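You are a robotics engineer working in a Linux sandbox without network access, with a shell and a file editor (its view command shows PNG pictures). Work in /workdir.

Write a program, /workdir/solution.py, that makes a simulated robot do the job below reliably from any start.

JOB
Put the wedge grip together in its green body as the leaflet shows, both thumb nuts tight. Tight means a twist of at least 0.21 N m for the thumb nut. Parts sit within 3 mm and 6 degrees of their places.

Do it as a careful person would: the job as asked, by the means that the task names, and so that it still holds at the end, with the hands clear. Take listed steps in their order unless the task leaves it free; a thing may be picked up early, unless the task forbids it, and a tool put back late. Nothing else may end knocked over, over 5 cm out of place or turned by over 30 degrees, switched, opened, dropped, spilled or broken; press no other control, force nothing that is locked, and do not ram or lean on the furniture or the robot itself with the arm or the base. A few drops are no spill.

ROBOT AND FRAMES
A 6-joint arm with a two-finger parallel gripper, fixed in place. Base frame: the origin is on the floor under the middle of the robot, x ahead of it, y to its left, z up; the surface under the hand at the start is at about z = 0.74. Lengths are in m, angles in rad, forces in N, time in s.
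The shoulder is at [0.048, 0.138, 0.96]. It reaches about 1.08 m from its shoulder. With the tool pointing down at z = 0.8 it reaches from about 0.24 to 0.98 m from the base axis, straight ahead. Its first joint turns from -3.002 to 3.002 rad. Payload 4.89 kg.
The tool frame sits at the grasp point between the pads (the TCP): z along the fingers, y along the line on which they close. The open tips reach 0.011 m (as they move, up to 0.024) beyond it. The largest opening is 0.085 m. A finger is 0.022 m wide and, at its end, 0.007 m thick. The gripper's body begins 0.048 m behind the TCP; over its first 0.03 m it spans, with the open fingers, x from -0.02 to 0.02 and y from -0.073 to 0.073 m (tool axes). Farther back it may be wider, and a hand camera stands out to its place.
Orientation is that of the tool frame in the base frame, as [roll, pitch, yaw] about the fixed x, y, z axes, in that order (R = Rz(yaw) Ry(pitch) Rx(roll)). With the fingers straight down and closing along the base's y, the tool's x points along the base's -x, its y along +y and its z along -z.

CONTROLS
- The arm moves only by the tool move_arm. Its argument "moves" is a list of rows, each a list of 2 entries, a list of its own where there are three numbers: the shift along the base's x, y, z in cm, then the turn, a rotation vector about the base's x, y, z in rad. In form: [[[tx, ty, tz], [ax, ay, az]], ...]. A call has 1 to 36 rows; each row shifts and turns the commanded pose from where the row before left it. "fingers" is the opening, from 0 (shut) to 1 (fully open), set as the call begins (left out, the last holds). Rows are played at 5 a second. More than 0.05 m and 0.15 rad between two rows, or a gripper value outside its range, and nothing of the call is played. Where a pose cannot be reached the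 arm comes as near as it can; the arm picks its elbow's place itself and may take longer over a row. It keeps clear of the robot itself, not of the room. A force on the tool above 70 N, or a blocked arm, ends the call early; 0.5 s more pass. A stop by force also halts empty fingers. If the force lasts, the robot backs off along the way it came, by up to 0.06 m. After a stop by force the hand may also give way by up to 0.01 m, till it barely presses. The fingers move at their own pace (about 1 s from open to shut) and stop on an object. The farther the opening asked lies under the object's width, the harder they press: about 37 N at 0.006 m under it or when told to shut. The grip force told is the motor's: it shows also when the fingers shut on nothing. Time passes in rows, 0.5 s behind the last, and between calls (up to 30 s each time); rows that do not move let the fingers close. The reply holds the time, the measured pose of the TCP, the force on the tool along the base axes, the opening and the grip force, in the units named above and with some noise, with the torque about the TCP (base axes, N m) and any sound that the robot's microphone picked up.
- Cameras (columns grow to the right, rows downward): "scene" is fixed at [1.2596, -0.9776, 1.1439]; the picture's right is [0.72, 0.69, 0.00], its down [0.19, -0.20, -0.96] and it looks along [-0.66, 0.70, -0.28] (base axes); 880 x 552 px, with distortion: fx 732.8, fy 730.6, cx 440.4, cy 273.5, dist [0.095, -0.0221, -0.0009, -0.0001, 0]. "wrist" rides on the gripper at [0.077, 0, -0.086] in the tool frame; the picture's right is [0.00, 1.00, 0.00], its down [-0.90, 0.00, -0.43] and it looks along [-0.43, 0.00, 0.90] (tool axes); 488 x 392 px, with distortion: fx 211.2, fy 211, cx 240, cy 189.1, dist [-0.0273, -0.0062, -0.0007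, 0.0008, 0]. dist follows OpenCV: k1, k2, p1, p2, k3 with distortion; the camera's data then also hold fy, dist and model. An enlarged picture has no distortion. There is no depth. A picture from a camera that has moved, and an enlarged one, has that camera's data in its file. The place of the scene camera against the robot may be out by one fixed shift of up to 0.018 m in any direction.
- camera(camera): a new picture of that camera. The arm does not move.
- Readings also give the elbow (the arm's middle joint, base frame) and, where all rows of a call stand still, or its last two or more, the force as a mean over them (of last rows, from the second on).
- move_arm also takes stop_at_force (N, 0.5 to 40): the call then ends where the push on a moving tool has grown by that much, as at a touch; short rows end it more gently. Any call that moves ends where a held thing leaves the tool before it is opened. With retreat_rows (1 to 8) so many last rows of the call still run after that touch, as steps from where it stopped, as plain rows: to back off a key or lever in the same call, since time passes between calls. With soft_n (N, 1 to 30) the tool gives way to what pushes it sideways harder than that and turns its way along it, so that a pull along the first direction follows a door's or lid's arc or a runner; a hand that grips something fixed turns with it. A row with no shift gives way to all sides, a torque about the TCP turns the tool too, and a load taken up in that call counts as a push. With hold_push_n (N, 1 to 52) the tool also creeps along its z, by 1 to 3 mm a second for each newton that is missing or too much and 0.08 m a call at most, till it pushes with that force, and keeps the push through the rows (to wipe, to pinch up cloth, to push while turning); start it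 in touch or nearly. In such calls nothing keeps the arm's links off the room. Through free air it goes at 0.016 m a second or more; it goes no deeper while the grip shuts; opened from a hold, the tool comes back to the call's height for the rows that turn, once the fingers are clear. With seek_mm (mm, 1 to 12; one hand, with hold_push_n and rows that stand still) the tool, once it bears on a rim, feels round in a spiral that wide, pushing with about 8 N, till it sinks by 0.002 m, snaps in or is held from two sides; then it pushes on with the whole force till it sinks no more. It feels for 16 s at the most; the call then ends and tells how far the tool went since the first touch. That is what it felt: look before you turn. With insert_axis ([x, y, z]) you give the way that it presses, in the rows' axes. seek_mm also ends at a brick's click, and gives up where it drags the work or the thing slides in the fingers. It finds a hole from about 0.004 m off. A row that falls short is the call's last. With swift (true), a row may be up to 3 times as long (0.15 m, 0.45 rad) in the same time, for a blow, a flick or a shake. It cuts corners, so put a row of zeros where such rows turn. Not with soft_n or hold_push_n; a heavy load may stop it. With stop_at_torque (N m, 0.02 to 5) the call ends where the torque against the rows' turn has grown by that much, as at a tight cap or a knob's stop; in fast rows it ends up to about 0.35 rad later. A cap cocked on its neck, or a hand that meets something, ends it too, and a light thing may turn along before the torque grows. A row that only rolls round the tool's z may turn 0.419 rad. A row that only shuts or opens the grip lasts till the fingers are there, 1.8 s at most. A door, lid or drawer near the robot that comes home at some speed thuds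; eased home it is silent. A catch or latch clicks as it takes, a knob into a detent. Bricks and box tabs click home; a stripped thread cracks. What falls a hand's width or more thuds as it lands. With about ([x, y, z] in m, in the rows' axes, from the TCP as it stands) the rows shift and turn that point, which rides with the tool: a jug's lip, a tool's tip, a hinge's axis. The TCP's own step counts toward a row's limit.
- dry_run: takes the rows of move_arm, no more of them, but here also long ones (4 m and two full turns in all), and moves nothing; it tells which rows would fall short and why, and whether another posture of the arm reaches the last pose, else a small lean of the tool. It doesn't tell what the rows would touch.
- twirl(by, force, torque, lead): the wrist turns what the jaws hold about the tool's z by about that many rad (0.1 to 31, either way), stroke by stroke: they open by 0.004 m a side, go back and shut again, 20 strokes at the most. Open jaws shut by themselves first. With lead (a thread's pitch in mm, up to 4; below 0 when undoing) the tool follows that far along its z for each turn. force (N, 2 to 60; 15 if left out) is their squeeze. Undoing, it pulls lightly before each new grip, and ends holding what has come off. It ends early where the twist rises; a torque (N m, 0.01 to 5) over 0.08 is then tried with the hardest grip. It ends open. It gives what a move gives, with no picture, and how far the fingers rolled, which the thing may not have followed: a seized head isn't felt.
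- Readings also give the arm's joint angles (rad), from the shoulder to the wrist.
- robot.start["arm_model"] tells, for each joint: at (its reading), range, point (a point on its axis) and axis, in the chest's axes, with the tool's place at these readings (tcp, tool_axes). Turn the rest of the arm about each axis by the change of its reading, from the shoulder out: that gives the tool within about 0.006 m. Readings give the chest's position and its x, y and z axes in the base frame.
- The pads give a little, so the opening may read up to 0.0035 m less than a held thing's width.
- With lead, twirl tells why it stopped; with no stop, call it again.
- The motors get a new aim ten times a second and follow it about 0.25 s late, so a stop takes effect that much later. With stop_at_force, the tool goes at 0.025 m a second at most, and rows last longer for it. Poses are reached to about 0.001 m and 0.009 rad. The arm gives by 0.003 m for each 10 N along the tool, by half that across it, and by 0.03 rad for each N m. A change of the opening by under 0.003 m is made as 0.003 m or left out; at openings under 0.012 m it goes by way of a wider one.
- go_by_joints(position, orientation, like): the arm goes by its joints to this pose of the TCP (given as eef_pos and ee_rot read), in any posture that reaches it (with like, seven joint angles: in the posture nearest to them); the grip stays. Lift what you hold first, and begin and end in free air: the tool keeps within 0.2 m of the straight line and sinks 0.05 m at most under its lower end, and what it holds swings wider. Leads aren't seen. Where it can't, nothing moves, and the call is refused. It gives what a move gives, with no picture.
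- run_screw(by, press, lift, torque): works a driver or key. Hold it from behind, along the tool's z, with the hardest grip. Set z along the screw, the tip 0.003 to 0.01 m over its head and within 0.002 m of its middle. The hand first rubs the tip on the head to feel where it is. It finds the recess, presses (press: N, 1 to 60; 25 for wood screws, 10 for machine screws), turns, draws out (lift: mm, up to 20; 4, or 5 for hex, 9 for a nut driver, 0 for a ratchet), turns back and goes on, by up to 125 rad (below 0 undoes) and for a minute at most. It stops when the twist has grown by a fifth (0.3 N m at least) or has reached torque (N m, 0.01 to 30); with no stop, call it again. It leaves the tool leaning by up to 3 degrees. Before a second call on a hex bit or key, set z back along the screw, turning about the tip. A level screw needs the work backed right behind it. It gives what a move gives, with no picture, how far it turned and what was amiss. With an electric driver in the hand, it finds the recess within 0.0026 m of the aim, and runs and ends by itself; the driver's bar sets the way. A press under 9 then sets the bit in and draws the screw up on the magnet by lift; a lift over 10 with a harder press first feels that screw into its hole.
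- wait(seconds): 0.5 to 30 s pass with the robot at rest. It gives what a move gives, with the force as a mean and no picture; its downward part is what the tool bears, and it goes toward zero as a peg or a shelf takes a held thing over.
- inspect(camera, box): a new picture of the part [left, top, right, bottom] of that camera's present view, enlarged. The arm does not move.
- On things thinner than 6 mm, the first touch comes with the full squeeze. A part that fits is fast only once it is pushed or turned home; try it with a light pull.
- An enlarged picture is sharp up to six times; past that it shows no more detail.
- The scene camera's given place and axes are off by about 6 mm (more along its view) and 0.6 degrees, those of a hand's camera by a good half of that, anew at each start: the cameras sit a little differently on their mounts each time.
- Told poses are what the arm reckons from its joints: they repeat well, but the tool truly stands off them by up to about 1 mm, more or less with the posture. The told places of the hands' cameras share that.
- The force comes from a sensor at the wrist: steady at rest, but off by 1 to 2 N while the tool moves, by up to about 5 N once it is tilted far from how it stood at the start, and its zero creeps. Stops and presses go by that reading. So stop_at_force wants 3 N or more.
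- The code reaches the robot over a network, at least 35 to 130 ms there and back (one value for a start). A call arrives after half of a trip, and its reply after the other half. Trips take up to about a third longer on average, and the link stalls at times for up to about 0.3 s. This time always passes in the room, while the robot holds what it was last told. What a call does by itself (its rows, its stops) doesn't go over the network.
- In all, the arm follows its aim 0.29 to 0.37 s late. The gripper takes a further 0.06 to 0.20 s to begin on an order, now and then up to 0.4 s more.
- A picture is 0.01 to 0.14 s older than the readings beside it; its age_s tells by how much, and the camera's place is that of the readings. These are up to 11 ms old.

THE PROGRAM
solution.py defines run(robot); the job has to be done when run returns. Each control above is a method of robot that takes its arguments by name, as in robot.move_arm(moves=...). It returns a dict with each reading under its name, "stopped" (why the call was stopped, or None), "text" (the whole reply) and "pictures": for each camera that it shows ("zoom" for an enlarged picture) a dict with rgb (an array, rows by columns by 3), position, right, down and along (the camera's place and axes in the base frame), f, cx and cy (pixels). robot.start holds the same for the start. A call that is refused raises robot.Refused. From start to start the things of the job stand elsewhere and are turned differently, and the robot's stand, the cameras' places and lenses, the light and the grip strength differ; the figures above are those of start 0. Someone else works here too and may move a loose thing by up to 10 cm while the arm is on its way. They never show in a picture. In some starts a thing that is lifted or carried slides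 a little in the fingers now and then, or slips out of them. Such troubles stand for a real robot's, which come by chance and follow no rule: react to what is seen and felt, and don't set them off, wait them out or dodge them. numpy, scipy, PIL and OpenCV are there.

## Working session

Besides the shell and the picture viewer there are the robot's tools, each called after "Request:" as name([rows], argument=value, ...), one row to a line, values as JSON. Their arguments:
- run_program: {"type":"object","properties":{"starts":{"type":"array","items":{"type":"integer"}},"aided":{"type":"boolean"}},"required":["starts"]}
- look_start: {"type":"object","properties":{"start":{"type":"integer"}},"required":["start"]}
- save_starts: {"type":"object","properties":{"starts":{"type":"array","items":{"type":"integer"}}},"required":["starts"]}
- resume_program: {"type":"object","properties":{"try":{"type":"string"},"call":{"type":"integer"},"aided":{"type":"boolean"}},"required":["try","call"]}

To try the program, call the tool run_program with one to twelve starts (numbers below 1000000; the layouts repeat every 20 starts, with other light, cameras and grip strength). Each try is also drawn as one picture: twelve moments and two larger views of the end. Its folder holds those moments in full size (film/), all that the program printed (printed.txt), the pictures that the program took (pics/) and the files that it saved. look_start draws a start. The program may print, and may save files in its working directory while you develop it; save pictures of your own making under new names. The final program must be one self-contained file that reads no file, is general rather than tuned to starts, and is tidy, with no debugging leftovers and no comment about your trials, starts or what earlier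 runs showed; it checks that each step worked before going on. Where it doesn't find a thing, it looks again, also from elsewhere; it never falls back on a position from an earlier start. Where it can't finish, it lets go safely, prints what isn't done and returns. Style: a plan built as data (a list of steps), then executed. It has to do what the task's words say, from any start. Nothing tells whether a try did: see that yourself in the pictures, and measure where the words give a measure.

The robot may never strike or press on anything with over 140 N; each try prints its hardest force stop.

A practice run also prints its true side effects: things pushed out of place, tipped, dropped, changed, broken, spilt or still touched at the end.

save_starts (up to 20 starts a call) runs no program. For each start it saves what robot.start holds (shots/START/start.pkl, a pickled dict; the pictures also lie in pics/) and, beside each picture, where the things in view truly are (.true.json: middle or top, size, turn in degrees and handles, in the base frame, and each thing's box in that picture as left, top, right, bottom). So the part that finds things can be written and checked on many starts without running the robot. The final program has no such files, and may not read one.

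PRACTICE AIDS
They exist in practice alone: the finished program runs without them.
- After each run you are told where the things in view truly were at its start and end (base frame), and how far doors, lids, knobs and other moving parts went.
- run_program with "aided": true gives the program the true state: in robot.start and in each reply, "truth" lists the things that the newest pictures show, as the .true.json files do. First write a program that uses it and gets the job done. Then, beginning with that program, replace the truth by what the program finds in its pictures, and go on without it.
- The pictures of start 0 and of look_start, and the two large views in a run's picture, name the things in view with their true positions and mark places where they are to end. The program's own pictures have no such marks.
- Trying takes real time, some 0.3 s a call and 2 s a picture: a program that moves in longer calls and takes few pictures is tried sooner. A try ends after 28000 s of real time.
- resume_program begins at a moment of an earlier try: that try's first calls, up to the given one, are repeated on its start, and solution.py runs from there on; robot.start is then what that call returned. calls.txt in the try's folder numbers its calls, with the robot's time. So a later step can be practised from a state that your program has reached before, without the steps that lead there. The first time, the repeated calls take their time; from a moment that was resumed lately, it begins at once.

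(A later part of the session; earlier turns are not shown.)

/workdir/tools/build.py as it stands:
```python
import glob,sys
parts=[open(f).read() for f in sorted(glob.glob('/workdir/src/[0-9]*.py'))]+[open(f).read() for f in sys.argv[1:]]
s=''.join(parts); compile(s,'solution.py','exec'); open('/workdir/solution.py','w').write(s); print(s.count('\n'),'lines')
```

Request:
run_program(starts=[2000,2002,2005,2008,2010,2011,2015,2016,2019,2006])

```text
start 2000: the program ran to its end; ended at 959 s after 343 calls; force stops 0; side effects: none; picture: runs/036_start2000/film.png
truly, at the start (base frame, m): pusher block middle [0.538, -0.658, 0.757], turned 17.0 degrees; jaw carrier middle [0.588, -0.563, 0.765], turned -89.0 degrees; toothed jaw middle [0.765, -0.528, 0.759], turned 28.0 degrees; jaw carrier middle [0.49, -0.193, 0.757], turned -106.0 degrees; toothed jaw middle [0.411, -0.489, 0.759], turned 159.0 degrees; guide pin middle [0.5, -0.055, 0.773], turned 90.0 degrees; keeper plate middle [0.672, -0.045, 0.76], turned -90.0 degrees; guide pin middle [0.5, 0.005, 0.773], turned 90.0 degrees; keeper plate middle [0.598, -0.045, 0.76], turned 90.0 degrees; thumb nut middle [0.66, 0.065, 0.758], turned 90.0 degrees; thumb nut middle [0.596, 0.082, 0.758], turned 50.0 degrees; grip body middle [0.599, -0.25, 0.774], turned 90.0 degrees; wedge grip leaflet middle [0.339, -0.207, 0.873], turned 92.0 degrees; jaw board middle [0.599, -0.505, 0.744], turned 91.0 degrees; pin board middle [0.59, 0.005, 0.754], turned 90.0 degrees
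truly, at the end (base frame, m): pusher block middle [0.569, -0.249, 0.773], turned -90.0 degrees; jaw carrier middle [0.61, -0.285, 0.773], turned -90.0 degrees; toothed jaw middle [0.611, -0.265, 0.779], turned -90.0 degrees; jaw carrier middle [0.61, -0.215, 0.773], turned 90.0 degrees; toothed jaw middle [0.61, -0.236, 0.779], turned 90.0 degrees; guide pin middle [0.61, -0.282, 0.781], turned 15.0 degrees; keeper plate middle [0.61, -0.309, 0.793], turned -90.0 degrees; guide pin middle [0.61, -0.218, 0.781], turned 15.0 degrees; keeper plate middle [0.611, -0.191, 0.793], turned 90.0 degrees; thumb nut middle [0.61, -0.172, 0.806], turned -12.0 degrees; thumb nut middle [0.61, -0.328, 0.806], turned -81.0 degrees; grip body middle [0.599, -0.25, 0.774], turned 90.0 degrees; jaw board middle [0.599, -0.505, 0.744], turned 91.0 degrees; wedge grip leaflet middle [0.34, -0.207, 0.873], turned 91.0 degrees; pin board middle [0.59, 0.005, 0.754], turned 90.0 degrees
the wedge grip is together

start 2002: the program ran to its end; ended at 1043 s after 383 calls; force stops 0; side effects: none; picture: runs/036_start2002/film.png
truly, at the start (base frame, m): pusher block middle [0.517, -0.286, 0.75], turned -176.0 degrees; jaw carrier middle [0.578, -0.463, 0.765], turned -90.0 degrees; toothed jaw middle [0.402, -0.391, 0.759], turned 98.0 degrees; jaw carrier middle [0.675, -0.388, 0.765], turned -74.0 degrees; toothed jaw middle [0.612, -0.576, 0.759], turned 103.0 degrees; guide pin middle [0.5, 0.045, 0.773], turned 90.0 degrees; keeper plate middle [0.672, 0.055, 0.76], turned -90.0 degrees; guide pin middle [0.5, 0.105, 0.773], turned 90.0 degrees; keeper plate middle [0.598, 0.055, 0.76], turned 90.0 degrees; thumb nut middle [0.645, 0.177, 0.758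], turned -102.0 degrees; thumb nut middle [0.564, 0.181, 0.758], turned 103.0 degrees; pin board middle [0.59, 0.105, 0.754], turned 90.0 degrees; grip body middle [0.599, -0.15, 0.774], turned 90.0 degrees; wedge grip leaflet middle [0.331, -0.121, 0.873], turned 92.0 degrees; blue t-shirt middle [0.539, 0.334, 0.79], its own corners (two of the hem, then the upper outer ends) [[0.497, 0.238, 0.746], [0.515, 0.268, 0.745], [0.579, 0.237, 0.774], [0.565, 0.239, 0.748]], the middle of its top edge [0.56, 0.39, 0.825], 12% lying open; laundry tub middle [0.545, 0.338, 0.78], turned 90.0 degrees
truly, at the end (base frame, m): pusher block middle [0.569, -0.149, 0.773], turned -90.0 degrees; jaw carrier middle [0.61, -0.185, 0.773], turned -90.0 degrees; toothed jaw middle [0.611, -0.165, 0.779], turned -90.0 degrees; jaw carrier middle [0.61, -0.115, 0.773], turned 90.0 degrees; toothed jaw middle [0.61, -0.136, 0.779], turned 90.0 degrees; guide pin middle [0.61, -0.118, 0.781], turned 12.0 degrees; keeper plate middle [0.61, -0.21, 0.793], turned -90.0 degrees; guide pin middle [0.611, -0.182, 0.781], turned -1.0 degrees; keeper plate middle [0.61, -0.091, 0.793], turned 90.0 degrees; thumb nut middle [0.61, -0.072, 0.806], turned 140.0 degrees; thumb nut middle [0.61, -0.228, 0.806], turned -41.0 degrees; grip body middle [0.6, -0.15, 0.774], turned 90.0 degrees; jaw board middle [0.59, -0.405, 0.744], turned 90.0 degrees; wedge grip leaflet middle [0.337, -0.121, 0.873], turned 91.0 degrees; pin board middle [0.59, 0.105, 0.754], turned 90.0 degrees
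pusher block: the pusher block was not where it had been seen
the wedge grip is together

start 2005: the program ran to its end; ended at 1024 s after 411 calls; force stops 0; side effects: none; picture: runs/036_start2005/film.png
truly, at the start (base frame, m): pusher block middle [0.86, 0.3, 0.765], turned -149.0 degrees; jaw carrier middle [0.842, 0.187, 0.765], turned -45.0 degrees; toothed jaw middle [1.024, 0.297, 0.759], turned 165.0 degrees; jaw carrier middle [0.936, 0.381, 0.757], turned 113.0 degrees; toothed jaw middle [0.702, 0.101, 0.759], turned -135.0 degrees; guide pin middle [0.428, 0.491, 0.773], turned 135.0 degrees; keeper plate middle [0.542, 0.62, 0.76], turned -45.0 degrees; guide pin middle [0.385, 0.534, 0.773], turned 135.0 degrees; keeper plate middle [0.49, 0.568, 0.76], turned 135.0 degrees; thumb nut middle [0.416, 0.675, 0.758], turned 60.0 degrees; thumb nut middle [0.392, 0.626, 0.758], turned 135.0 degrees; wedge grip leaflet middle [0.469, 0.229, 0.873], turned 133.0 degrees; jaw board middle [0.81, 0.237, 0.744], turned 135.0 degrees; grip body middle [0.636, 0.424, 0.774], turned 135.0 degrees
truly, at the end (base frame, m): pusher block middle [0.615, 0.403, 0.773], turned 135.0 degrees; jaw carrier middle [0.67, 0.409, 0.773], turned -45.0 degrees; toothed jaw middle [0.656, 0.423, 0.779], turned -45.0 degrees; jaw carrier middle [0.619, 0.456, 0.773], turned 135.0 degrees; toothed jaw middle [0.633, 0.441, 0.779], turned 135.0 degrees; guide pin middle [0.668, 0.411, 0.781], turned 52.0 degrees; keeper plate middle [0.686, 0.391, 0.793], turned -46.0 degrees; guide pin middle [0.621, 0.453, 0.781], turned 46.0 degrees; keeper plate middle [0.602, 0.473, 0.793], turned 135.0 degrees; thumb nut middle [0.699, 0.377, 0.806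], turned -85.0 degrees; thumb nut middle [0.588, 0.486, 0.806], turned 62.0 degrees; grip body middle [0.636, 0.424, 0.774], turned 135.0 degrees; jaw board middle [0.81, 0.237, 0.744], turned 135.0 degrees; wedge grip leaflet middle [0.469, 0.229, 0.873], turned 133.0 degrees; pin board middle [0.449, 0.598, 0.754], turned 135.0 degrees
left keeper plate: the keeper plate has left the fingers
right thumb nut: the fingers shut to 0.000 m on the thumb nut
right thumb nut: the thumb nut was not where it had been seen
the wedge grip is together

start 2008: the program ran to its end; ended at 990 s after 360 calls; force stops 0; side effects: none; picture: runs/036_start2008/film.png
truly, at the start (base frame, m): pusher block middle [0.667, -0.586, 0.762], turned 115.0 degrees; jaw carrier middle [0.578, -0.513, 0.765], turned -90.0 degrees; toothed jaw middle [0.573, -0.33, 0.748], turned -97.0 degrees; jaw carrier middle [0.505, -0.635, 0.757], turned -111.0 degrees; toothed jaw middle [0.445, -0.365, 0.748], turned 111.0 degrees; guide pin middle [0.5, -0.005, 0.773], turned 90.0 degrees; keeper plate middle [0.672, 0.005, 0.76], turned -90.0 degrees; guide pin middle [0.5, 0.055, 0.773], turned 90.0 degrees; keeper plate middle [0.598, 0.005, 0.76], turned 90.0 degrees; thumb nut middle [0.644, 0.123, 0.758], turned -163.0 degrees; thumb nut middle [0.57, 0.115, 0.758], turned 90.0 degrees; pin board middle [0.59, 0.055, 0.754], turned 90.0 degrees; grip body middle [0.599, -0.2, 0.774], turned 90.0 degrees; wedge grip leaflet middle [0.328, -0.196, 0.873], turned 89.0 degrees; blue t-shirt middle [0.539, 0.284, 0.79], its own corners (two of the hem, then the upper outer ends) [[0.497, 0.188, 0.746], [0.515, 0.218, 0.745], [0.579, 0.187, 0.774], [0.565, 0.189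, 0.748]], the middle of its top edge [0.56, 0.34, 0.825], 12% lying open
truly, at the end (base frame, m): pusher block middle [0.569, -0.2, 0.773], turned 90.0 degrees; jaw carrier middle [0.611, -0.235, 0.773], turned -90.0 degrees; toothed jaw middle [0.61, -0.186, 0.779], turned 89.0 degrees; jaw carrier middle [0.61, -0.165, 0.773], turned 90.0 degrees; toothed jaw middle [0.611, -0.215, 0.779], turned -91.0 degrees; guide pin middle [0.611, -0.232, 0.781], turned 14.0 degrees; keeper plate middle [0.61, -0.26, 0.793], turned -90.0 degrees; guide pin middle [0.61, -0.168, 0.781], turned 9.0 degrees; keeper plate middle [0.61, -0.141, 0.793], turned 90.0 degrees; thumb nut middle [0.61, -0.278, 0.806], turned -168.0 degrees; thumb nut middle [0.61, -0.122, 0.806], turned -13.0 degrees; grip body middle [0.6, -0.2, 0.774], turned 90.0 degrees; jaw board middle [0.59, -0.455, 0.744], turned 90.0 degrees; wedge grip leaflet middle [0.331, -0.197, 0.873], turned 88.0 degrees; pin board middle [0.59, 0.055, 0.754], turned 90.0 degrees
the wedge grip is together

start 2010: the program ran to its end; ended at 1044 s after 404 calls; force stops 0; side effects: none; picture: runs/036_start2010/film.png
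truly, at the start (base frame, m): pusher block middle [0.679, 0.152, 0.75], turned 39.0 degrees; jaw carrier middle [0.842, 0.046, 0.765], turned -45.0 degrees; toothed jaw middle [0.892, 0.207, 0.765], turned 140.0 degrees; jaw carrier middle [0.918, -0.021, 0.757], turned -6.0 degrees; toothed jaw middle [0.961, 0.187, 0.759], turned -130.0 degrees; guide pin middle [0.428, 0.35, 0.773], turned 135.0 degrees; keeper plate middle [0.542, 0.479, 0.76], turned -45.0 degrees; guide pin middle [0.385, 0.393, 0.773], turned 135.0 degrees; keeper plate middle [0.49, 0.426, 0.76], turned 135.0 degrees; thumb nut middle [0.421, 0.527, 0.758], turned -72.0 degrees; thumb nut middle [0.392, 0.484, 0.758], turned 135.0 degrees; wedge grip leaflet middle [0.444, 0.114, 0.873], turned 134.0 degrees
truly, at the end (base frame, m): pusher block middle [0.614, 0.261, 0.773], turned -45.0 degrees; jaw carrier middle [0.668, 0.265, 0.773], turned -45.0 degrees; toothed jaw middle [0.634, 0.3, 0.779], turned 135.0 degrees; jaw carrier middle [0.619, 0.315, 0.773], turned 135.0 degrees; toothed jaw middle [0.653, 0.279, 0.779], turned -45.0 degrees; guide pin middle [0.665, 0.267, 0.781], turned 58.0 degrees; keeper plate middle [0.685, 0.248, 0.793], turned -45.0 degrees; guide pin middle [0.621, 0.313, 0.781], turned 55.0 degrees; keeper plate middle [0.602, 0.332, 0.793], turned 135.0 degrees; thumb nut middle [0.699, 0.235, 0.806], turned -55.0 degrees; thumb nut middle [0.588, 0.345, 0.806], turned 34.0 degrees; grip body middle [0.636, 0.283, 0.774], turned 135.0 degrees; jaw board middle [0.81, 0.096, 0.744], turned 135.0 degrees; wedge grip leaflet middle [0.444, 0.114, 0.873], turned 134.0 degrees; pin board middle [0.449, 0.456, 0.754], turned 135.0 degrees
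right toothed jaw: the arm was stopped on its way (stopped in row 4: the held thing left the tool; the commanded pose is now the measured one)
the wedge grip is together

start 2011: the program ran to its end; ended at 1172 s after 452 calls; force stops 0; side effects: none; picture: runs/036_start2011/film.png
truly, at the start (base frame, m): pusher block middle [0.792, 0.15, 0.765], turned 147.0 degrees; jaw carrier middle [0.889, 0.192, 0.765], turned -33.0 degrees; toothed jaw middle [1.009, 0.316, 0.748], turned 60.0 degrees; jaw carrier middle [0.741, 0.061, 0.757], turned 63.0 degrees; toothed jaw middle [0.725, 0.26, 0.748], turned -5.0 degrees; guide pin middle [0.428, 0.491, 0.773], turned 135.0 degrees; keeper plate middle [0.542, 0.62, 0.76], turned -45.0 degrees; guide pin middle [0.385, 0.534, 0.773], turned 135.0 degrees; keeper plate middle [0.49, 0.568, 0.76], turned 135.0 degrees; thumb nut middle [0.471, 0.663, 0.758], turned 65.0 degrees; thumb nut middle [0.392, 0.626, 0.758], turned 135.0 degrees; wedge grip leaflet middle [0.432, 0.265, 0.873], turned 131.0 degrees; blue t-shirt middle [0.251, 0.723, 0.79], its own corners (two of the hem, then the upper outer ends) [[0.289, 0.625, 0.746], [0.281, 0.659, 0.745], [0.348, 0.683, 0.774], [0.337, 0.675, 0.748]], the middle of its top edge [0.226, 0.777, 0.825], 12% lying open
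truly, at the end (base frame, m): pusher block middle [0.615, 0.402, 0.773], turned 135.0 degrees; jaw carrier middle [0.668, 0.406, 0.773], turned -45.0 degrees; toothed jaw middle [0.654, 0.421, 0.779], turned -45.0 degrees; jaw carrier middle [0.619, 0.456, 0.773], turned 135.0 degrees; toothed jaw middle [0.633, 0.442, 0.779], turned 135.0 degrees; guide pin middle [0.666, 0.409, 0.781], turned 42.0 degrees; keeper plate middle [0.685, 0.39, 0.793], turned -45.0 degrees; guide pin middle [0.621, 0.454, 0.781], turned 45.0 degrees; keeper plate middle [0.602, 0.473, 0.793], turned 135.0 degrees; thumb nut middle [0.588, 0.486, 0.806], turned 40.0 degrees; thumb nut middle [0.699, 0.376, 0.806], turned 33.0 degrees; grip body middle [0.636, 0.424, 0.774], turned 135.0 degrees; jaw board middle [0.847, 0.233, 0.744], turned 147.0 degrees; wedge grip leaflet middle [0.433, 0.263, 0.873], turned 131.0 degrees; pin board middle [0.449, 0.598, 0.754], turned 135.0 degrees
the wedge grip is together

start 2015: the program ran to its end; ended at 989 s after 383 calls; force stops 0; side effects: none; picture: runs/036_start2015/film.png
truly, at the start (base frame, m): pusher block middle [0.916, 0.009, 0.757], turned 85.0 degrees; jaw carrier middle [0.924, 0.126, 0.765], turned -48.0 degrees; toothed jaw middle [0.924, 0.262, 0.767], turned 166.0 degrees; jaw carrier middle [1.0, 0.205, 0.765], turned -108.0 degrees; toothed jaw middle [0.78, -0.036, 0.759], turned -4.0 degrees; guide pin middle [0.478, 0.415, 0.773], turned 129.0 degrees; keeper plate middle [0.605, 0.531, 0.76], turned -51.0 degrees; guide pin middle [0.44, 0.461, 0.773], turned 129.0 degrees; keeper plate middle [0.548, 0.484, 0.76], turned 129.0 degrees; thumb nut middle [0.487, 0.588, 0.758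], turned -137.0 degrees; thumb nut middle [0.457, 0.552, 0.758], turned 129.0 degrees; wedge grip leaflet middle [0.511, 0.171, 0.873], turned 134.0 degrees
truly, at the end (base frame, m): pusher block middle [0.685, 0.332, 0.773], turned 135.0 degrees; jaw carrier middle [0.739, 0.336, 0.773], turned -45.0 degrees; toothed jaw middle [0.725, 0.351, 0.779], turned -45.0 degrees; jaw carrier middle [0.69, 0.385, 0.773], turned 135.0 degrees; toothed jaw middle [0.705, 0.371, 0.779], turned 136.0 degrees; guide pin middle [0.737, 0.338, 0.781], turned 55.0 degrees; keeper plate middle [0.756, 0.319, 0.793], turned -45.0 degrees; guide pin middle [0.692, 0.383, 0.781], turned 55.0 degrees; keeper plate middle [0.673, 0.403, 0.793], turned 135.0 degrees; thumb nut middle [0.769, 0.306, 0.806], turned -116.0 degrees; thumb nut middle [0.659, 0.416, 0.806], turned 42.0 degrees; grip body middle [0.707, 0.353, 0.774], turned 135.0 degrees; jaw board middle [0.894, 0.177, 0.744], turned 132.0 degrees; wedge grip leaflet middle [0.511, 0.172, 0.873], turned 134.0 degrees; pin board middle [0.51, 0.518, 0.754], turned 129.0 degrees
pusher block: the pusher block has left the fingers
the wedge grip is together

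start 2016: the program ran to its end; ended at 1646 s after 590 calls; force stops 0; side effects: none; picture: runs/036_start2016/film.png
truly, at the start (base frame, m): pusher block middle [0.688, 0.199, 0.757], turned 127.0 degrees; jaw carrier middle [0.927, 0.113, 0.765], turned -41.0 degrees; toothed jaw middle [1.002, 0.027, 0.759], turned -72.0 degrees; jaw carrier middle [1.03, 0.156, 0.763], turned -139.0 degrees; toothed jaw middle [0.895, 0.027, 0.767], turned -126.0 degrees; guide pin middle [0.517, 0.439, 0.773], turned 135.0 degrees; keeper plate middle [0.632, 0.568, 0.76], turned -45.0 degrees; guide pin middle [0.475, 0.482, 0.773], turned 135.0 degrees; keeper plate middle [0.58, 0.515, 0.76], turned 135.0 degrees; thumb nut middle [0.541, 0.65, 0.758], turned 171.0 degrees; thumb nut middle [0.492, 0.608, 0.758], turned -23.0 degrees; wedge grip leaflet middle [0.517, 0.158, 0.873], turned 136.0 degrees; grip body middle [0.707, 0.353, 0.774], turned 135.0 degrees; pin board middle [0.539, 0.545, 0.754], turned 135.0 degrees
truly, at the end (base frame, m): pusher block middle [0.685, 0.332, 0.773], turned 135.0 degrees; jaw carrier middle [0.689, 0.385, 0.773], turned 135.0 degrees; toothed jaw middle [0.725, 0.351, 0.779], turned -45.0 degrees; jaw carrier middle [0.739, 0.336, 0.773], turned -45.0 degrees; toothed jaw middle [0.704, 0.37, 0.779], turned 135.0 degrees; guide pin middle [0.691, 0.383, 0.781], turned 60.0 degrees; keeper plate middle [0.756, 0.32, 0.793], turned -45.0 degrees; guide pin middle [0.737, 0.338, 0.781], turned 59.0 degrees; keeper plate middle [0.673, 0.402, 0.793], turned 135.0 degrees; thumb nut middle [0.659, 0.416, 0.806], turned 143.0 degrees; thumb nut middle [0.769, 0.305, 0.806], turned -146.0 degrees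; grip body middle [0.707, 0.353, 0.774], turned 135.0 degrees; jaw board middle [0.89, 0.16, 0.744], turned 140.0 degrees; wedge grip leaflet middle [0.516, 0.16, 0.873], turned 136.0 degrees; pin board middle [0.539, 0.545, 0.754], turned 135.0 degrees
the wedge grip is together

start 2019: the program ran to its end; ended at 922 s after 346 calls; force stops 0; side effects: none; picture: runs/036_start2019/film.png
truly, at the start (base frame, m): pusher block middle [0.387, -0.499, 0.757], turned 121.0 degrees; jaw carrier middle [0.597, -0.485, 0.765], turned -111.0 degrees; toothed jaw middle [0.467, -0.245, 0.759], turned 165.0 degrees; jaw carrier middle [0.748, -0.536, 0.762], turned -144.0 degrees; toothed jaw middle [0.711, -0.459, 0.767], turned 144.0 degrees; guide pin middle [0.507, 0.052, 0.773], turned 87.0 degrees; keeper plate middle [0.68, 0.052, 0.76], turned -93.0 degrees; guide pin middle [0.511, 0.112, 0.773], turned 87.0 degrees; keeper plate middle [0.606, 0.056, 0.76], turned 87.0 degrees; thumb nut middle [0.644, 0.16, 0.758], turned -172.0 degrees; thumb nut middle [0.584, 0.168, 0.758], turned 87.0 degrees; grip body middle [0.599, -0.15, 0.774], turned 90.0 degrees; pin board middle [0.601, 0.107, 0.754], turned 87.0 degrees; wedge grip leaflet middle [0.334, -0.191, 0.873], turned 90.0 degrees
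truly, at the end (base frame, m): pusher block middle [0.569, -0.149, 0.773], turned 90.0 degrees; jaw carrier middle [0.61, -0.185, 0.773], turned -90.0 degrees; toothed jaw middle [0.611, -0.164, 0.779], turned -91.0 degrees; jaw carrier middle [0.611, -0.115, 0.773], turned 90.0 degrees; toothed jaw middle [0.61, -0.136, 0.779], turned 90.0 degrees; guide pin middle [0.611, -0.118, 0.781], turned 12.0 degrees; keeper plate middle [0.61, -0.209, 0.793], turned -90.0 degrees; guide pin middle [0.61, -0.182, 0.781], turned -8.0 degrees; keeper plate middle [0.61, -0.091, 0.793], turned 90.0 degrees; thumb nut middle [0.61, -0.072, 0.806], turned 148.0 degrees; thumb nut middle [0.61, -0.228, 0.806], turned -30.0 degrees; grip body middle [0.599, -0.15, 0.774], turned 90.0 degrees; wedge grip leaflet middle [0.337, -0.192, 0.873], turned 90.0 degrees; jaw board middle [0.628, -0.435, 0.744], turned 69.0 degrees; pin board middle [0.601, 0.107, 0.754], turned 87.0 degrees
the wedge grip is together

start 2006: the program ran to its end; ended at 948 s after 344 calls; force stops 0; side effects: none; picture: runs/036_start2006/film.png
truly, at the start (base frame, m): pusher block middle [0.347, -0.551, 0.757], turned 85.0 degrees; jaw carrier middle [0.574, -0.577, 0.765], turned -92.0 degrees; toothed jaw middle [0.533, -0.467, 0.767], turned 154.0 degrees; jaw carrier middle [0.731, -0.51, 0.762], turned -17.0 degrees; toothed jaw middle [0.745, -0.636, 0.759], turned 134.0 degrees; guide pin middle [0.5, -0.055, 0.773], turned 90.0 degrees; keeper plate middle [0.672, -0.045, 0.76], turned -90.0 degrees; guide pin middle [0.5, 0.005, 0.773], turned 90.0 degrees; keeper plate middle [0.598, -0.045, 0.76], turned 90.0 degrees; thumb nut middle [0.66, 0.065, 0.758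], turned 90.0 degrees; thumb nut middle [0.611, 0.065, 0.758], turned -147.0 degrees; pin board middle [0.59, 0.005, 0.754], turned 90.0 degrees; blue t-shirt middle [0.539, 0.234, 0.79], its own corners (two of the hem, then the upper outer ends) [[0.497, 0.138, 0.746], [0.515, 0.168, 0.745], [0.579, 0.137, 0.774], [0.565, 0.139, 0.748]], the middle of its top edge [0.56, 0.29, 0.825], 12% lying open; laundry tub middle [0.545, 0.238, 0.78], turned 90.0 degrees; grip body middle [0.599, -0.25, 0.774], turned 90.0 degrees; wedge grip leaflet middle [0.345, -0.27, 0.873], turned 89.0 degrees
truly, at the end (base frame, m): pusher block middle [0.569, -0.25, 0.773], turned 90.0 degrees; jaw carrier middle [0.61, -0.285, 0.773], turned -90.0 degrees; toothed jaw middle [0.61, -0.236, 0.779], turned 90.0 degrees; jaw carrier middle [0.61, -0.215, 0.773], turned 90.0 degrees; toothed jaw middle [0.61, -0.265, 0.779], turned -90.0 degrees; guide pin middle [0.61, -0.282, 0.781], turned 14.0 degrees; keeper plate middle [0.61, -0.309, 0.793], turned -90.0 degrees; guide pin middle [0.61, -0.218, 0.781], turned -165.0 degrees; keeper plate middle [0.61, -0.191, 0.793], turned 90.0 degrees; thumb nut middle [0.61, -0.172, 0.806], turned -13.0 degrees; thumb nut middle [0.61, -0.328, 0.806], turned 99.0 degrees; grip body middle [0.6, -0.25, 0.774], turned 90.0 degrees; jaw board middle [0.588, -0.519, 0.744], turned 88.0 degrees; wedge grip leaflet middle [0.345, -0.27, 0.873], turned 89.0 degrees; pin board middle [0.59, 0.005, 0.754], turned 90.0 degrees
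the wedge grip is together
```

```bash
cd /workdir; export OMP_NUM_THREADS=1; cp solution.py /tmp/final_v1.py; python tools/build.py dev/hooks.py
```

```text
2223 lines
```

Request:
run_program(starts=[2005], aided=true)

```text
start 2005: the program ran to its end; ended at 1002 s after 409 calls; force stops 0; side effects: none; picture: runs/037_start2005/film.png
truly, at the start (base frame, m): pusher block middle [0.86, 0.3, 0.765], turned -149.0 degrees; jaw carrier middle [0.842, 0.187, 0.765], turned -45.0 degrees; toothed jaw middle [1.024, 0.297, 0.759], turned 165.0 degrees; jaw carrier middle [0.936, 0.381, 0.757], turned 113.0 degrees; toothed jaw middle [0.702, 0.101, 0.759], turned -135.0 degrees; guide pin middle [0.428, 0.491, 0.773], turned 135.0 degrees; keeper plate middle [0.542, 0.62, 0.76], turned -45.0 degrees; guide pin middle [0.385, 0.534, 0.773], turned 135.0 degrees; keeper plate middle [0.49, 0.568, 0.76], turned 135.0 degrees; thumb nut middle [0.416, 0.675, 0.758], turned 60.0 degrees; thumb nut middle [0.392, 0.626, 0.758], turned 135.0 degrees; wedge grip leaflet middle [0.469, 0.229, 0.873], turned 133.0 degrees; jaw board middle [0.81, 0.237, 0.744], turned 135.0 degrees; grip body middle [0.636, 0.424, 0.774], turned 135.0 degrees
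truly, at the end (base frame, m): pusher block middle [0.614, 0.403, 0.773], turned 135.0 degrees; jaw carrier middle [0.668, 0.407, 0.773], turned -45.0 degrees; toothed jaw middle [0.654, 0.421, 0.779], turned -45.0 degrees; jaw carrier middle [0.619, 0.456, 0.773], turned 135.0 degrees; toothed jaw middle [0.633, 0.442, 0.779], turned 135.0 degrees; guide pin middle [0.621, 0.453, 0.781], turned 47.0 degrees; keeper plate middle [0.685, 0.39, 0.793], turned -45.0 degrees; guide pin middle [0.666, 0.409, 0.781], turned 35.0 degrees; keeper plate middle [0.602, 0.473, 0.793], turned 135.0 degrees; thumb nut middle [0.699, 0.376, 0.806], turned 100.0 degrees; thumb nut middle [0.588, 0.486, 0.806], turned 61.0 degrees; grip body middle [0.636, 0.424, 0.774], turned 135.0 degrees; jaw board middle [0.81, 0.237, 0.744], turned 135.0 degrees; wedge grip leaflet middle [0.469, 0.229, 0.873], turned 133.0 degrees; pin board middle [0.45, 0.597, 0.754], turned 135.0 degrees
left guide pin: the arm was stopped on its way (stopped in row 9: the held thing left the tool; the commanded pose is now the measured one)
right keeper plate: the keeper plate has left the fingers
left thumb nut: the thumb nut was not where it had been seen
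the wedge grip is together
```

```bash
cd /workdir; d=runs/036_start2005; ls $d/pics | grep png | wc -l; awk '{printf "%s:%s:%s ", $1, int($2), substr($4,1,1)}' $d/calls.txt | cut -d' ' -f225-412; ls $d/pics | grep png | tail -75 | tr '\n' ' ' | sed 's/.png//g'; cat $d/pics/$(ls $d/pics | grep json | tail -2 | head -1)
```

```text
182
225:419:i 226:421:m 227:425:m 228:425:i 229:426:m 230:430:m 231:432:m 232:435:m 233:440:m 234:440:i 235:441:i 236:441:i 237:442:m 238:442:i 239:442:i 240:442:i 241:444:m 242:447:m 243:449:m 244:453:m 245:453:i 246:453:i 247:455:m 248:455:i 249:458:m 250:460:m 251:460:i 252:461:m 253:465:m 254:468:m 255:471:m 256:474:m 257:474:i 258:474:i 259:474:i 260:475:m 261:475:i 262:476:i 263:476:i 264:477:m 265:479:m 266:481:m 267:485:m 268:485:i 269:485:i 270:487:m 271:487:i 272:489:m 273:491:m 274:491:i 275:492:m 276:496:m 277:498:m 278:501:m 279:505:m 280:505:i 281:505:i 282:505:i 283:507:m 284:507:i 285:507:i 286:507:i 287:508:m 288:510:m 289:512:m 290:513:m 291:516:m 292:518:m 293:519:i 294:523:m 295:523:i 296:527:m 297:527:i 298:530:m 299:530:i 300:532:m 301:532:i 302:535:m 303:535:i 304:537:m 305:544:m 306:544:i 307:545:m 308:549:m 309:552:m 310:555:m 311:556:m 312:556:i 313:557:i 314:557:i 315:558:m 316:558:i 317:558:i 318:558:i 319:560:m 320:561:m 321:563:m 322:565:m 323:565:i 324:565:i 325:565:i 326:567:m 327:567:i 328:567:i 329:567:i 330:569:m 331:570:m 332:572:m 333:574:m 334:578:m 335:578:i 336:578:i 337:582:m 338:582:i 339:584:m 340:590:m 341:590:i 342:591:m 343:595:m 344:597:m 345:599:m 346:603:m 347:607:m 348:608:i 349:610:m 350:610:c 351:610:i 352:610:i 353:610:i 354:610:i 355:614:m 356:614:c 357:614:i 358:615:i 359:615:i 360:615:i 361:620:m 362:620:i 363:624:m 364:624:i 365:625:m 366:629:m 367:631:m 368:634:m 369:638:m 370:638:i 371:638:i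 372:638:i 373:640:m 374:640:i 375:640:i 376:640:i 377:641:m 378:643:m 379:709:t 380:774:t 381:811:t 382:815:m 383:815:i 384:815:i 385:819:m 386:819:i 387:820:m 388:826:m 389:826:i 390:827:m 391:828:m 392:832:m 393:834:m 394:837:m 395:844:m 396:844:i 397:844:i 398:844:i 399:845:m 400:846:i 401:846:i 402:846:i 403:847:m 404:849:m 405:913:t 406:977:t 407:1014:t 408:1018:m 409:1018:i 410:1018:i 411:1023:m 
278_zoom 283_zoom 284_zoom 286_zoom 289_zoom 296_zoom 297_zoom 298_zoom 300_zoom 301_zoom 302_zoom 307_zoom 308_zoom 310_zoom 313_zoom 320_zoom 321_zoom 322_zoom 324_zoom 325_zoom 326_zoom 333_zoom 336_zoom 338_zoom 340_zoom 342_zoom 344_zoom 347_zoom 354_zoom 355_zoom 356_zoom 358_zoom 359_zoom 360_zoom 365_zoom 366_zoom 367_zoom 369_zoom 370_zoom 371_zoom 377_zoom 378_zoom 381_zoom 384_zoom 391_zoom 393_wrist 394_zoom 395_zoom 396_zoom 397_zoom 400_wrist 401_zoom 402_zoom 403_zoom 404_zoom 406_zoom 408_zoom 414_zoom 415_zoom 416_zoom 418_zoom 419_zoom 420_zoom 429_zoom 430_zoom 433_zoom 436_zoom 443_zoom 444_zoom 445_zoom 447_zoom 448_zoom 449_zoom 458_zoom 459_zoom {"position": [0.6299, 0.3415, 0.9735], "right": [-0.448, 0.894, 0.0069], "down": [0.8089, 0.402, 0.4292], "along": [0.3809, 0.1979, -0.9032], "f": 798.2, "cx": 228.9, "cy": 201.8, "age_s": 0.036}
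```

```bash
cd /workdir; cat > /tmp/s.py <<'E'
import cv2,numpy as np,sys
d=sys.argv[1]; ims=[]
for n in sys.argv[2:]:
    im=cv2.imread(f'/workdir/runs/{d}/pics/{n}_zoom.png'); im=cv2.resize(im,(390,313)); cv2.putText(im,n,(3,16),0,0.6,(0,255,255),2); ims.append(im)
ims+=[ims[0]*0]*(-len(ims)%4); cv2.imwrite('/tmp/v.png',np.vstack([np.hstack(ims[i:i+4]) for i in range(0,len(ims),4)]))
E
python /tmp/s.py 036_start2005 320 324 333 336 340 344 347 354 358 365 369 377
```

```text
(no output)
```

View /tmp/v.png

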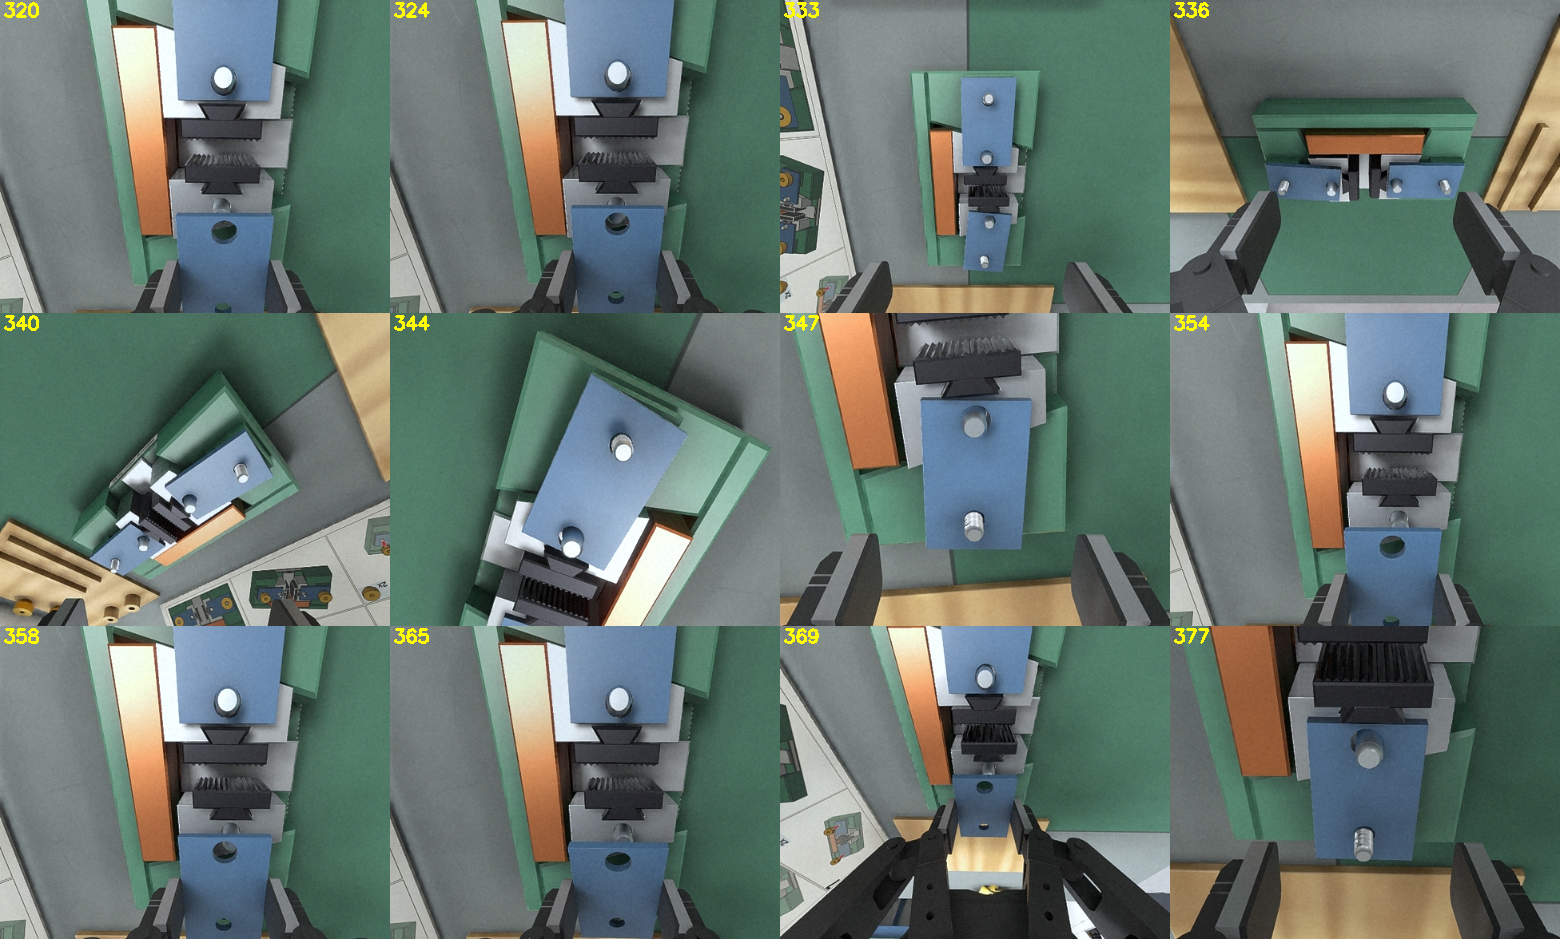

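```bash
cd /workdir && export OMP_NUM_THREADS=1 && python tools/build.py && md5sum solution.py /tmp/final_v1.py && wc -l src/*.py && cat src/80_plan.py
```

```text
2111 lines
daf886aa10c166a9404116c3c691248e  solution.py
daf886aa10c166a9404116c3c691248e  /tmp/final_v1.py
   213 src/10_geom.py
    69 src/20_models.py
   168 src/25_kinds.py
   263 src/30_vision.py
   231 src/40_arm.py
    50 src/45_eyes.py
   558 src/50_find.py
   174 src/60_grasp.py
   353 src/70_job.py
    32 src/80_plan.py
  2111 total


# ---------------------------------------------------------------- the plan

def pair(kind, x, z, lead, torque=None, mirror=EZ):
    """The steps for the right and the left one of a pair."""
    return [Step(f"{side} {kind.name}", kind, pose(np.array([sign * x, AXIS_Y, z]) * MM, R), lead, torque)
            for side, sign, R in (("right", 1, np.eye(3)), ("left", -1, rot(np.pi * mirror)))]


# Each step: the part, its seat in the body's frame, from how many mm over the seat it may touch,
# and the twist in N m to which it is screwed down.
PLAN = [
    Step(PUSHER.name, PUSHER, pose(np.array([0, 30.5, FLOOR + 17]) * MM), 24, None),
    *pair(CARRIER, PIN_X, FLOOR + 17, 34, mirror=EY),
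    *pair(JAW, 15.8, SLIDE + 19.5, 30),
    *pair(PIN, PIN_X, FLOOR + 25, 34),
    *pair(PLATE, PIN_X, BOSS + 2.5, 18),
    *pair(NUT, STUD_X, BOSS + 15.5, 13, torque=0.3),
]


def run(robot):
    fitter, left = Fitter(robot), list(PLAN)
    try:
        fitter.look_round()
        while left and fitter.do(left[0]):
            left.pop(0)
    except Exception as reason:  # whatever ends the work, the hand lets go and says what is left
        print(f"stopped: {reason}")
    fitter.stand_clear()
    print("not done: " + ", ".join(step.name for step in left) if left else "the wedge grip is together")
```

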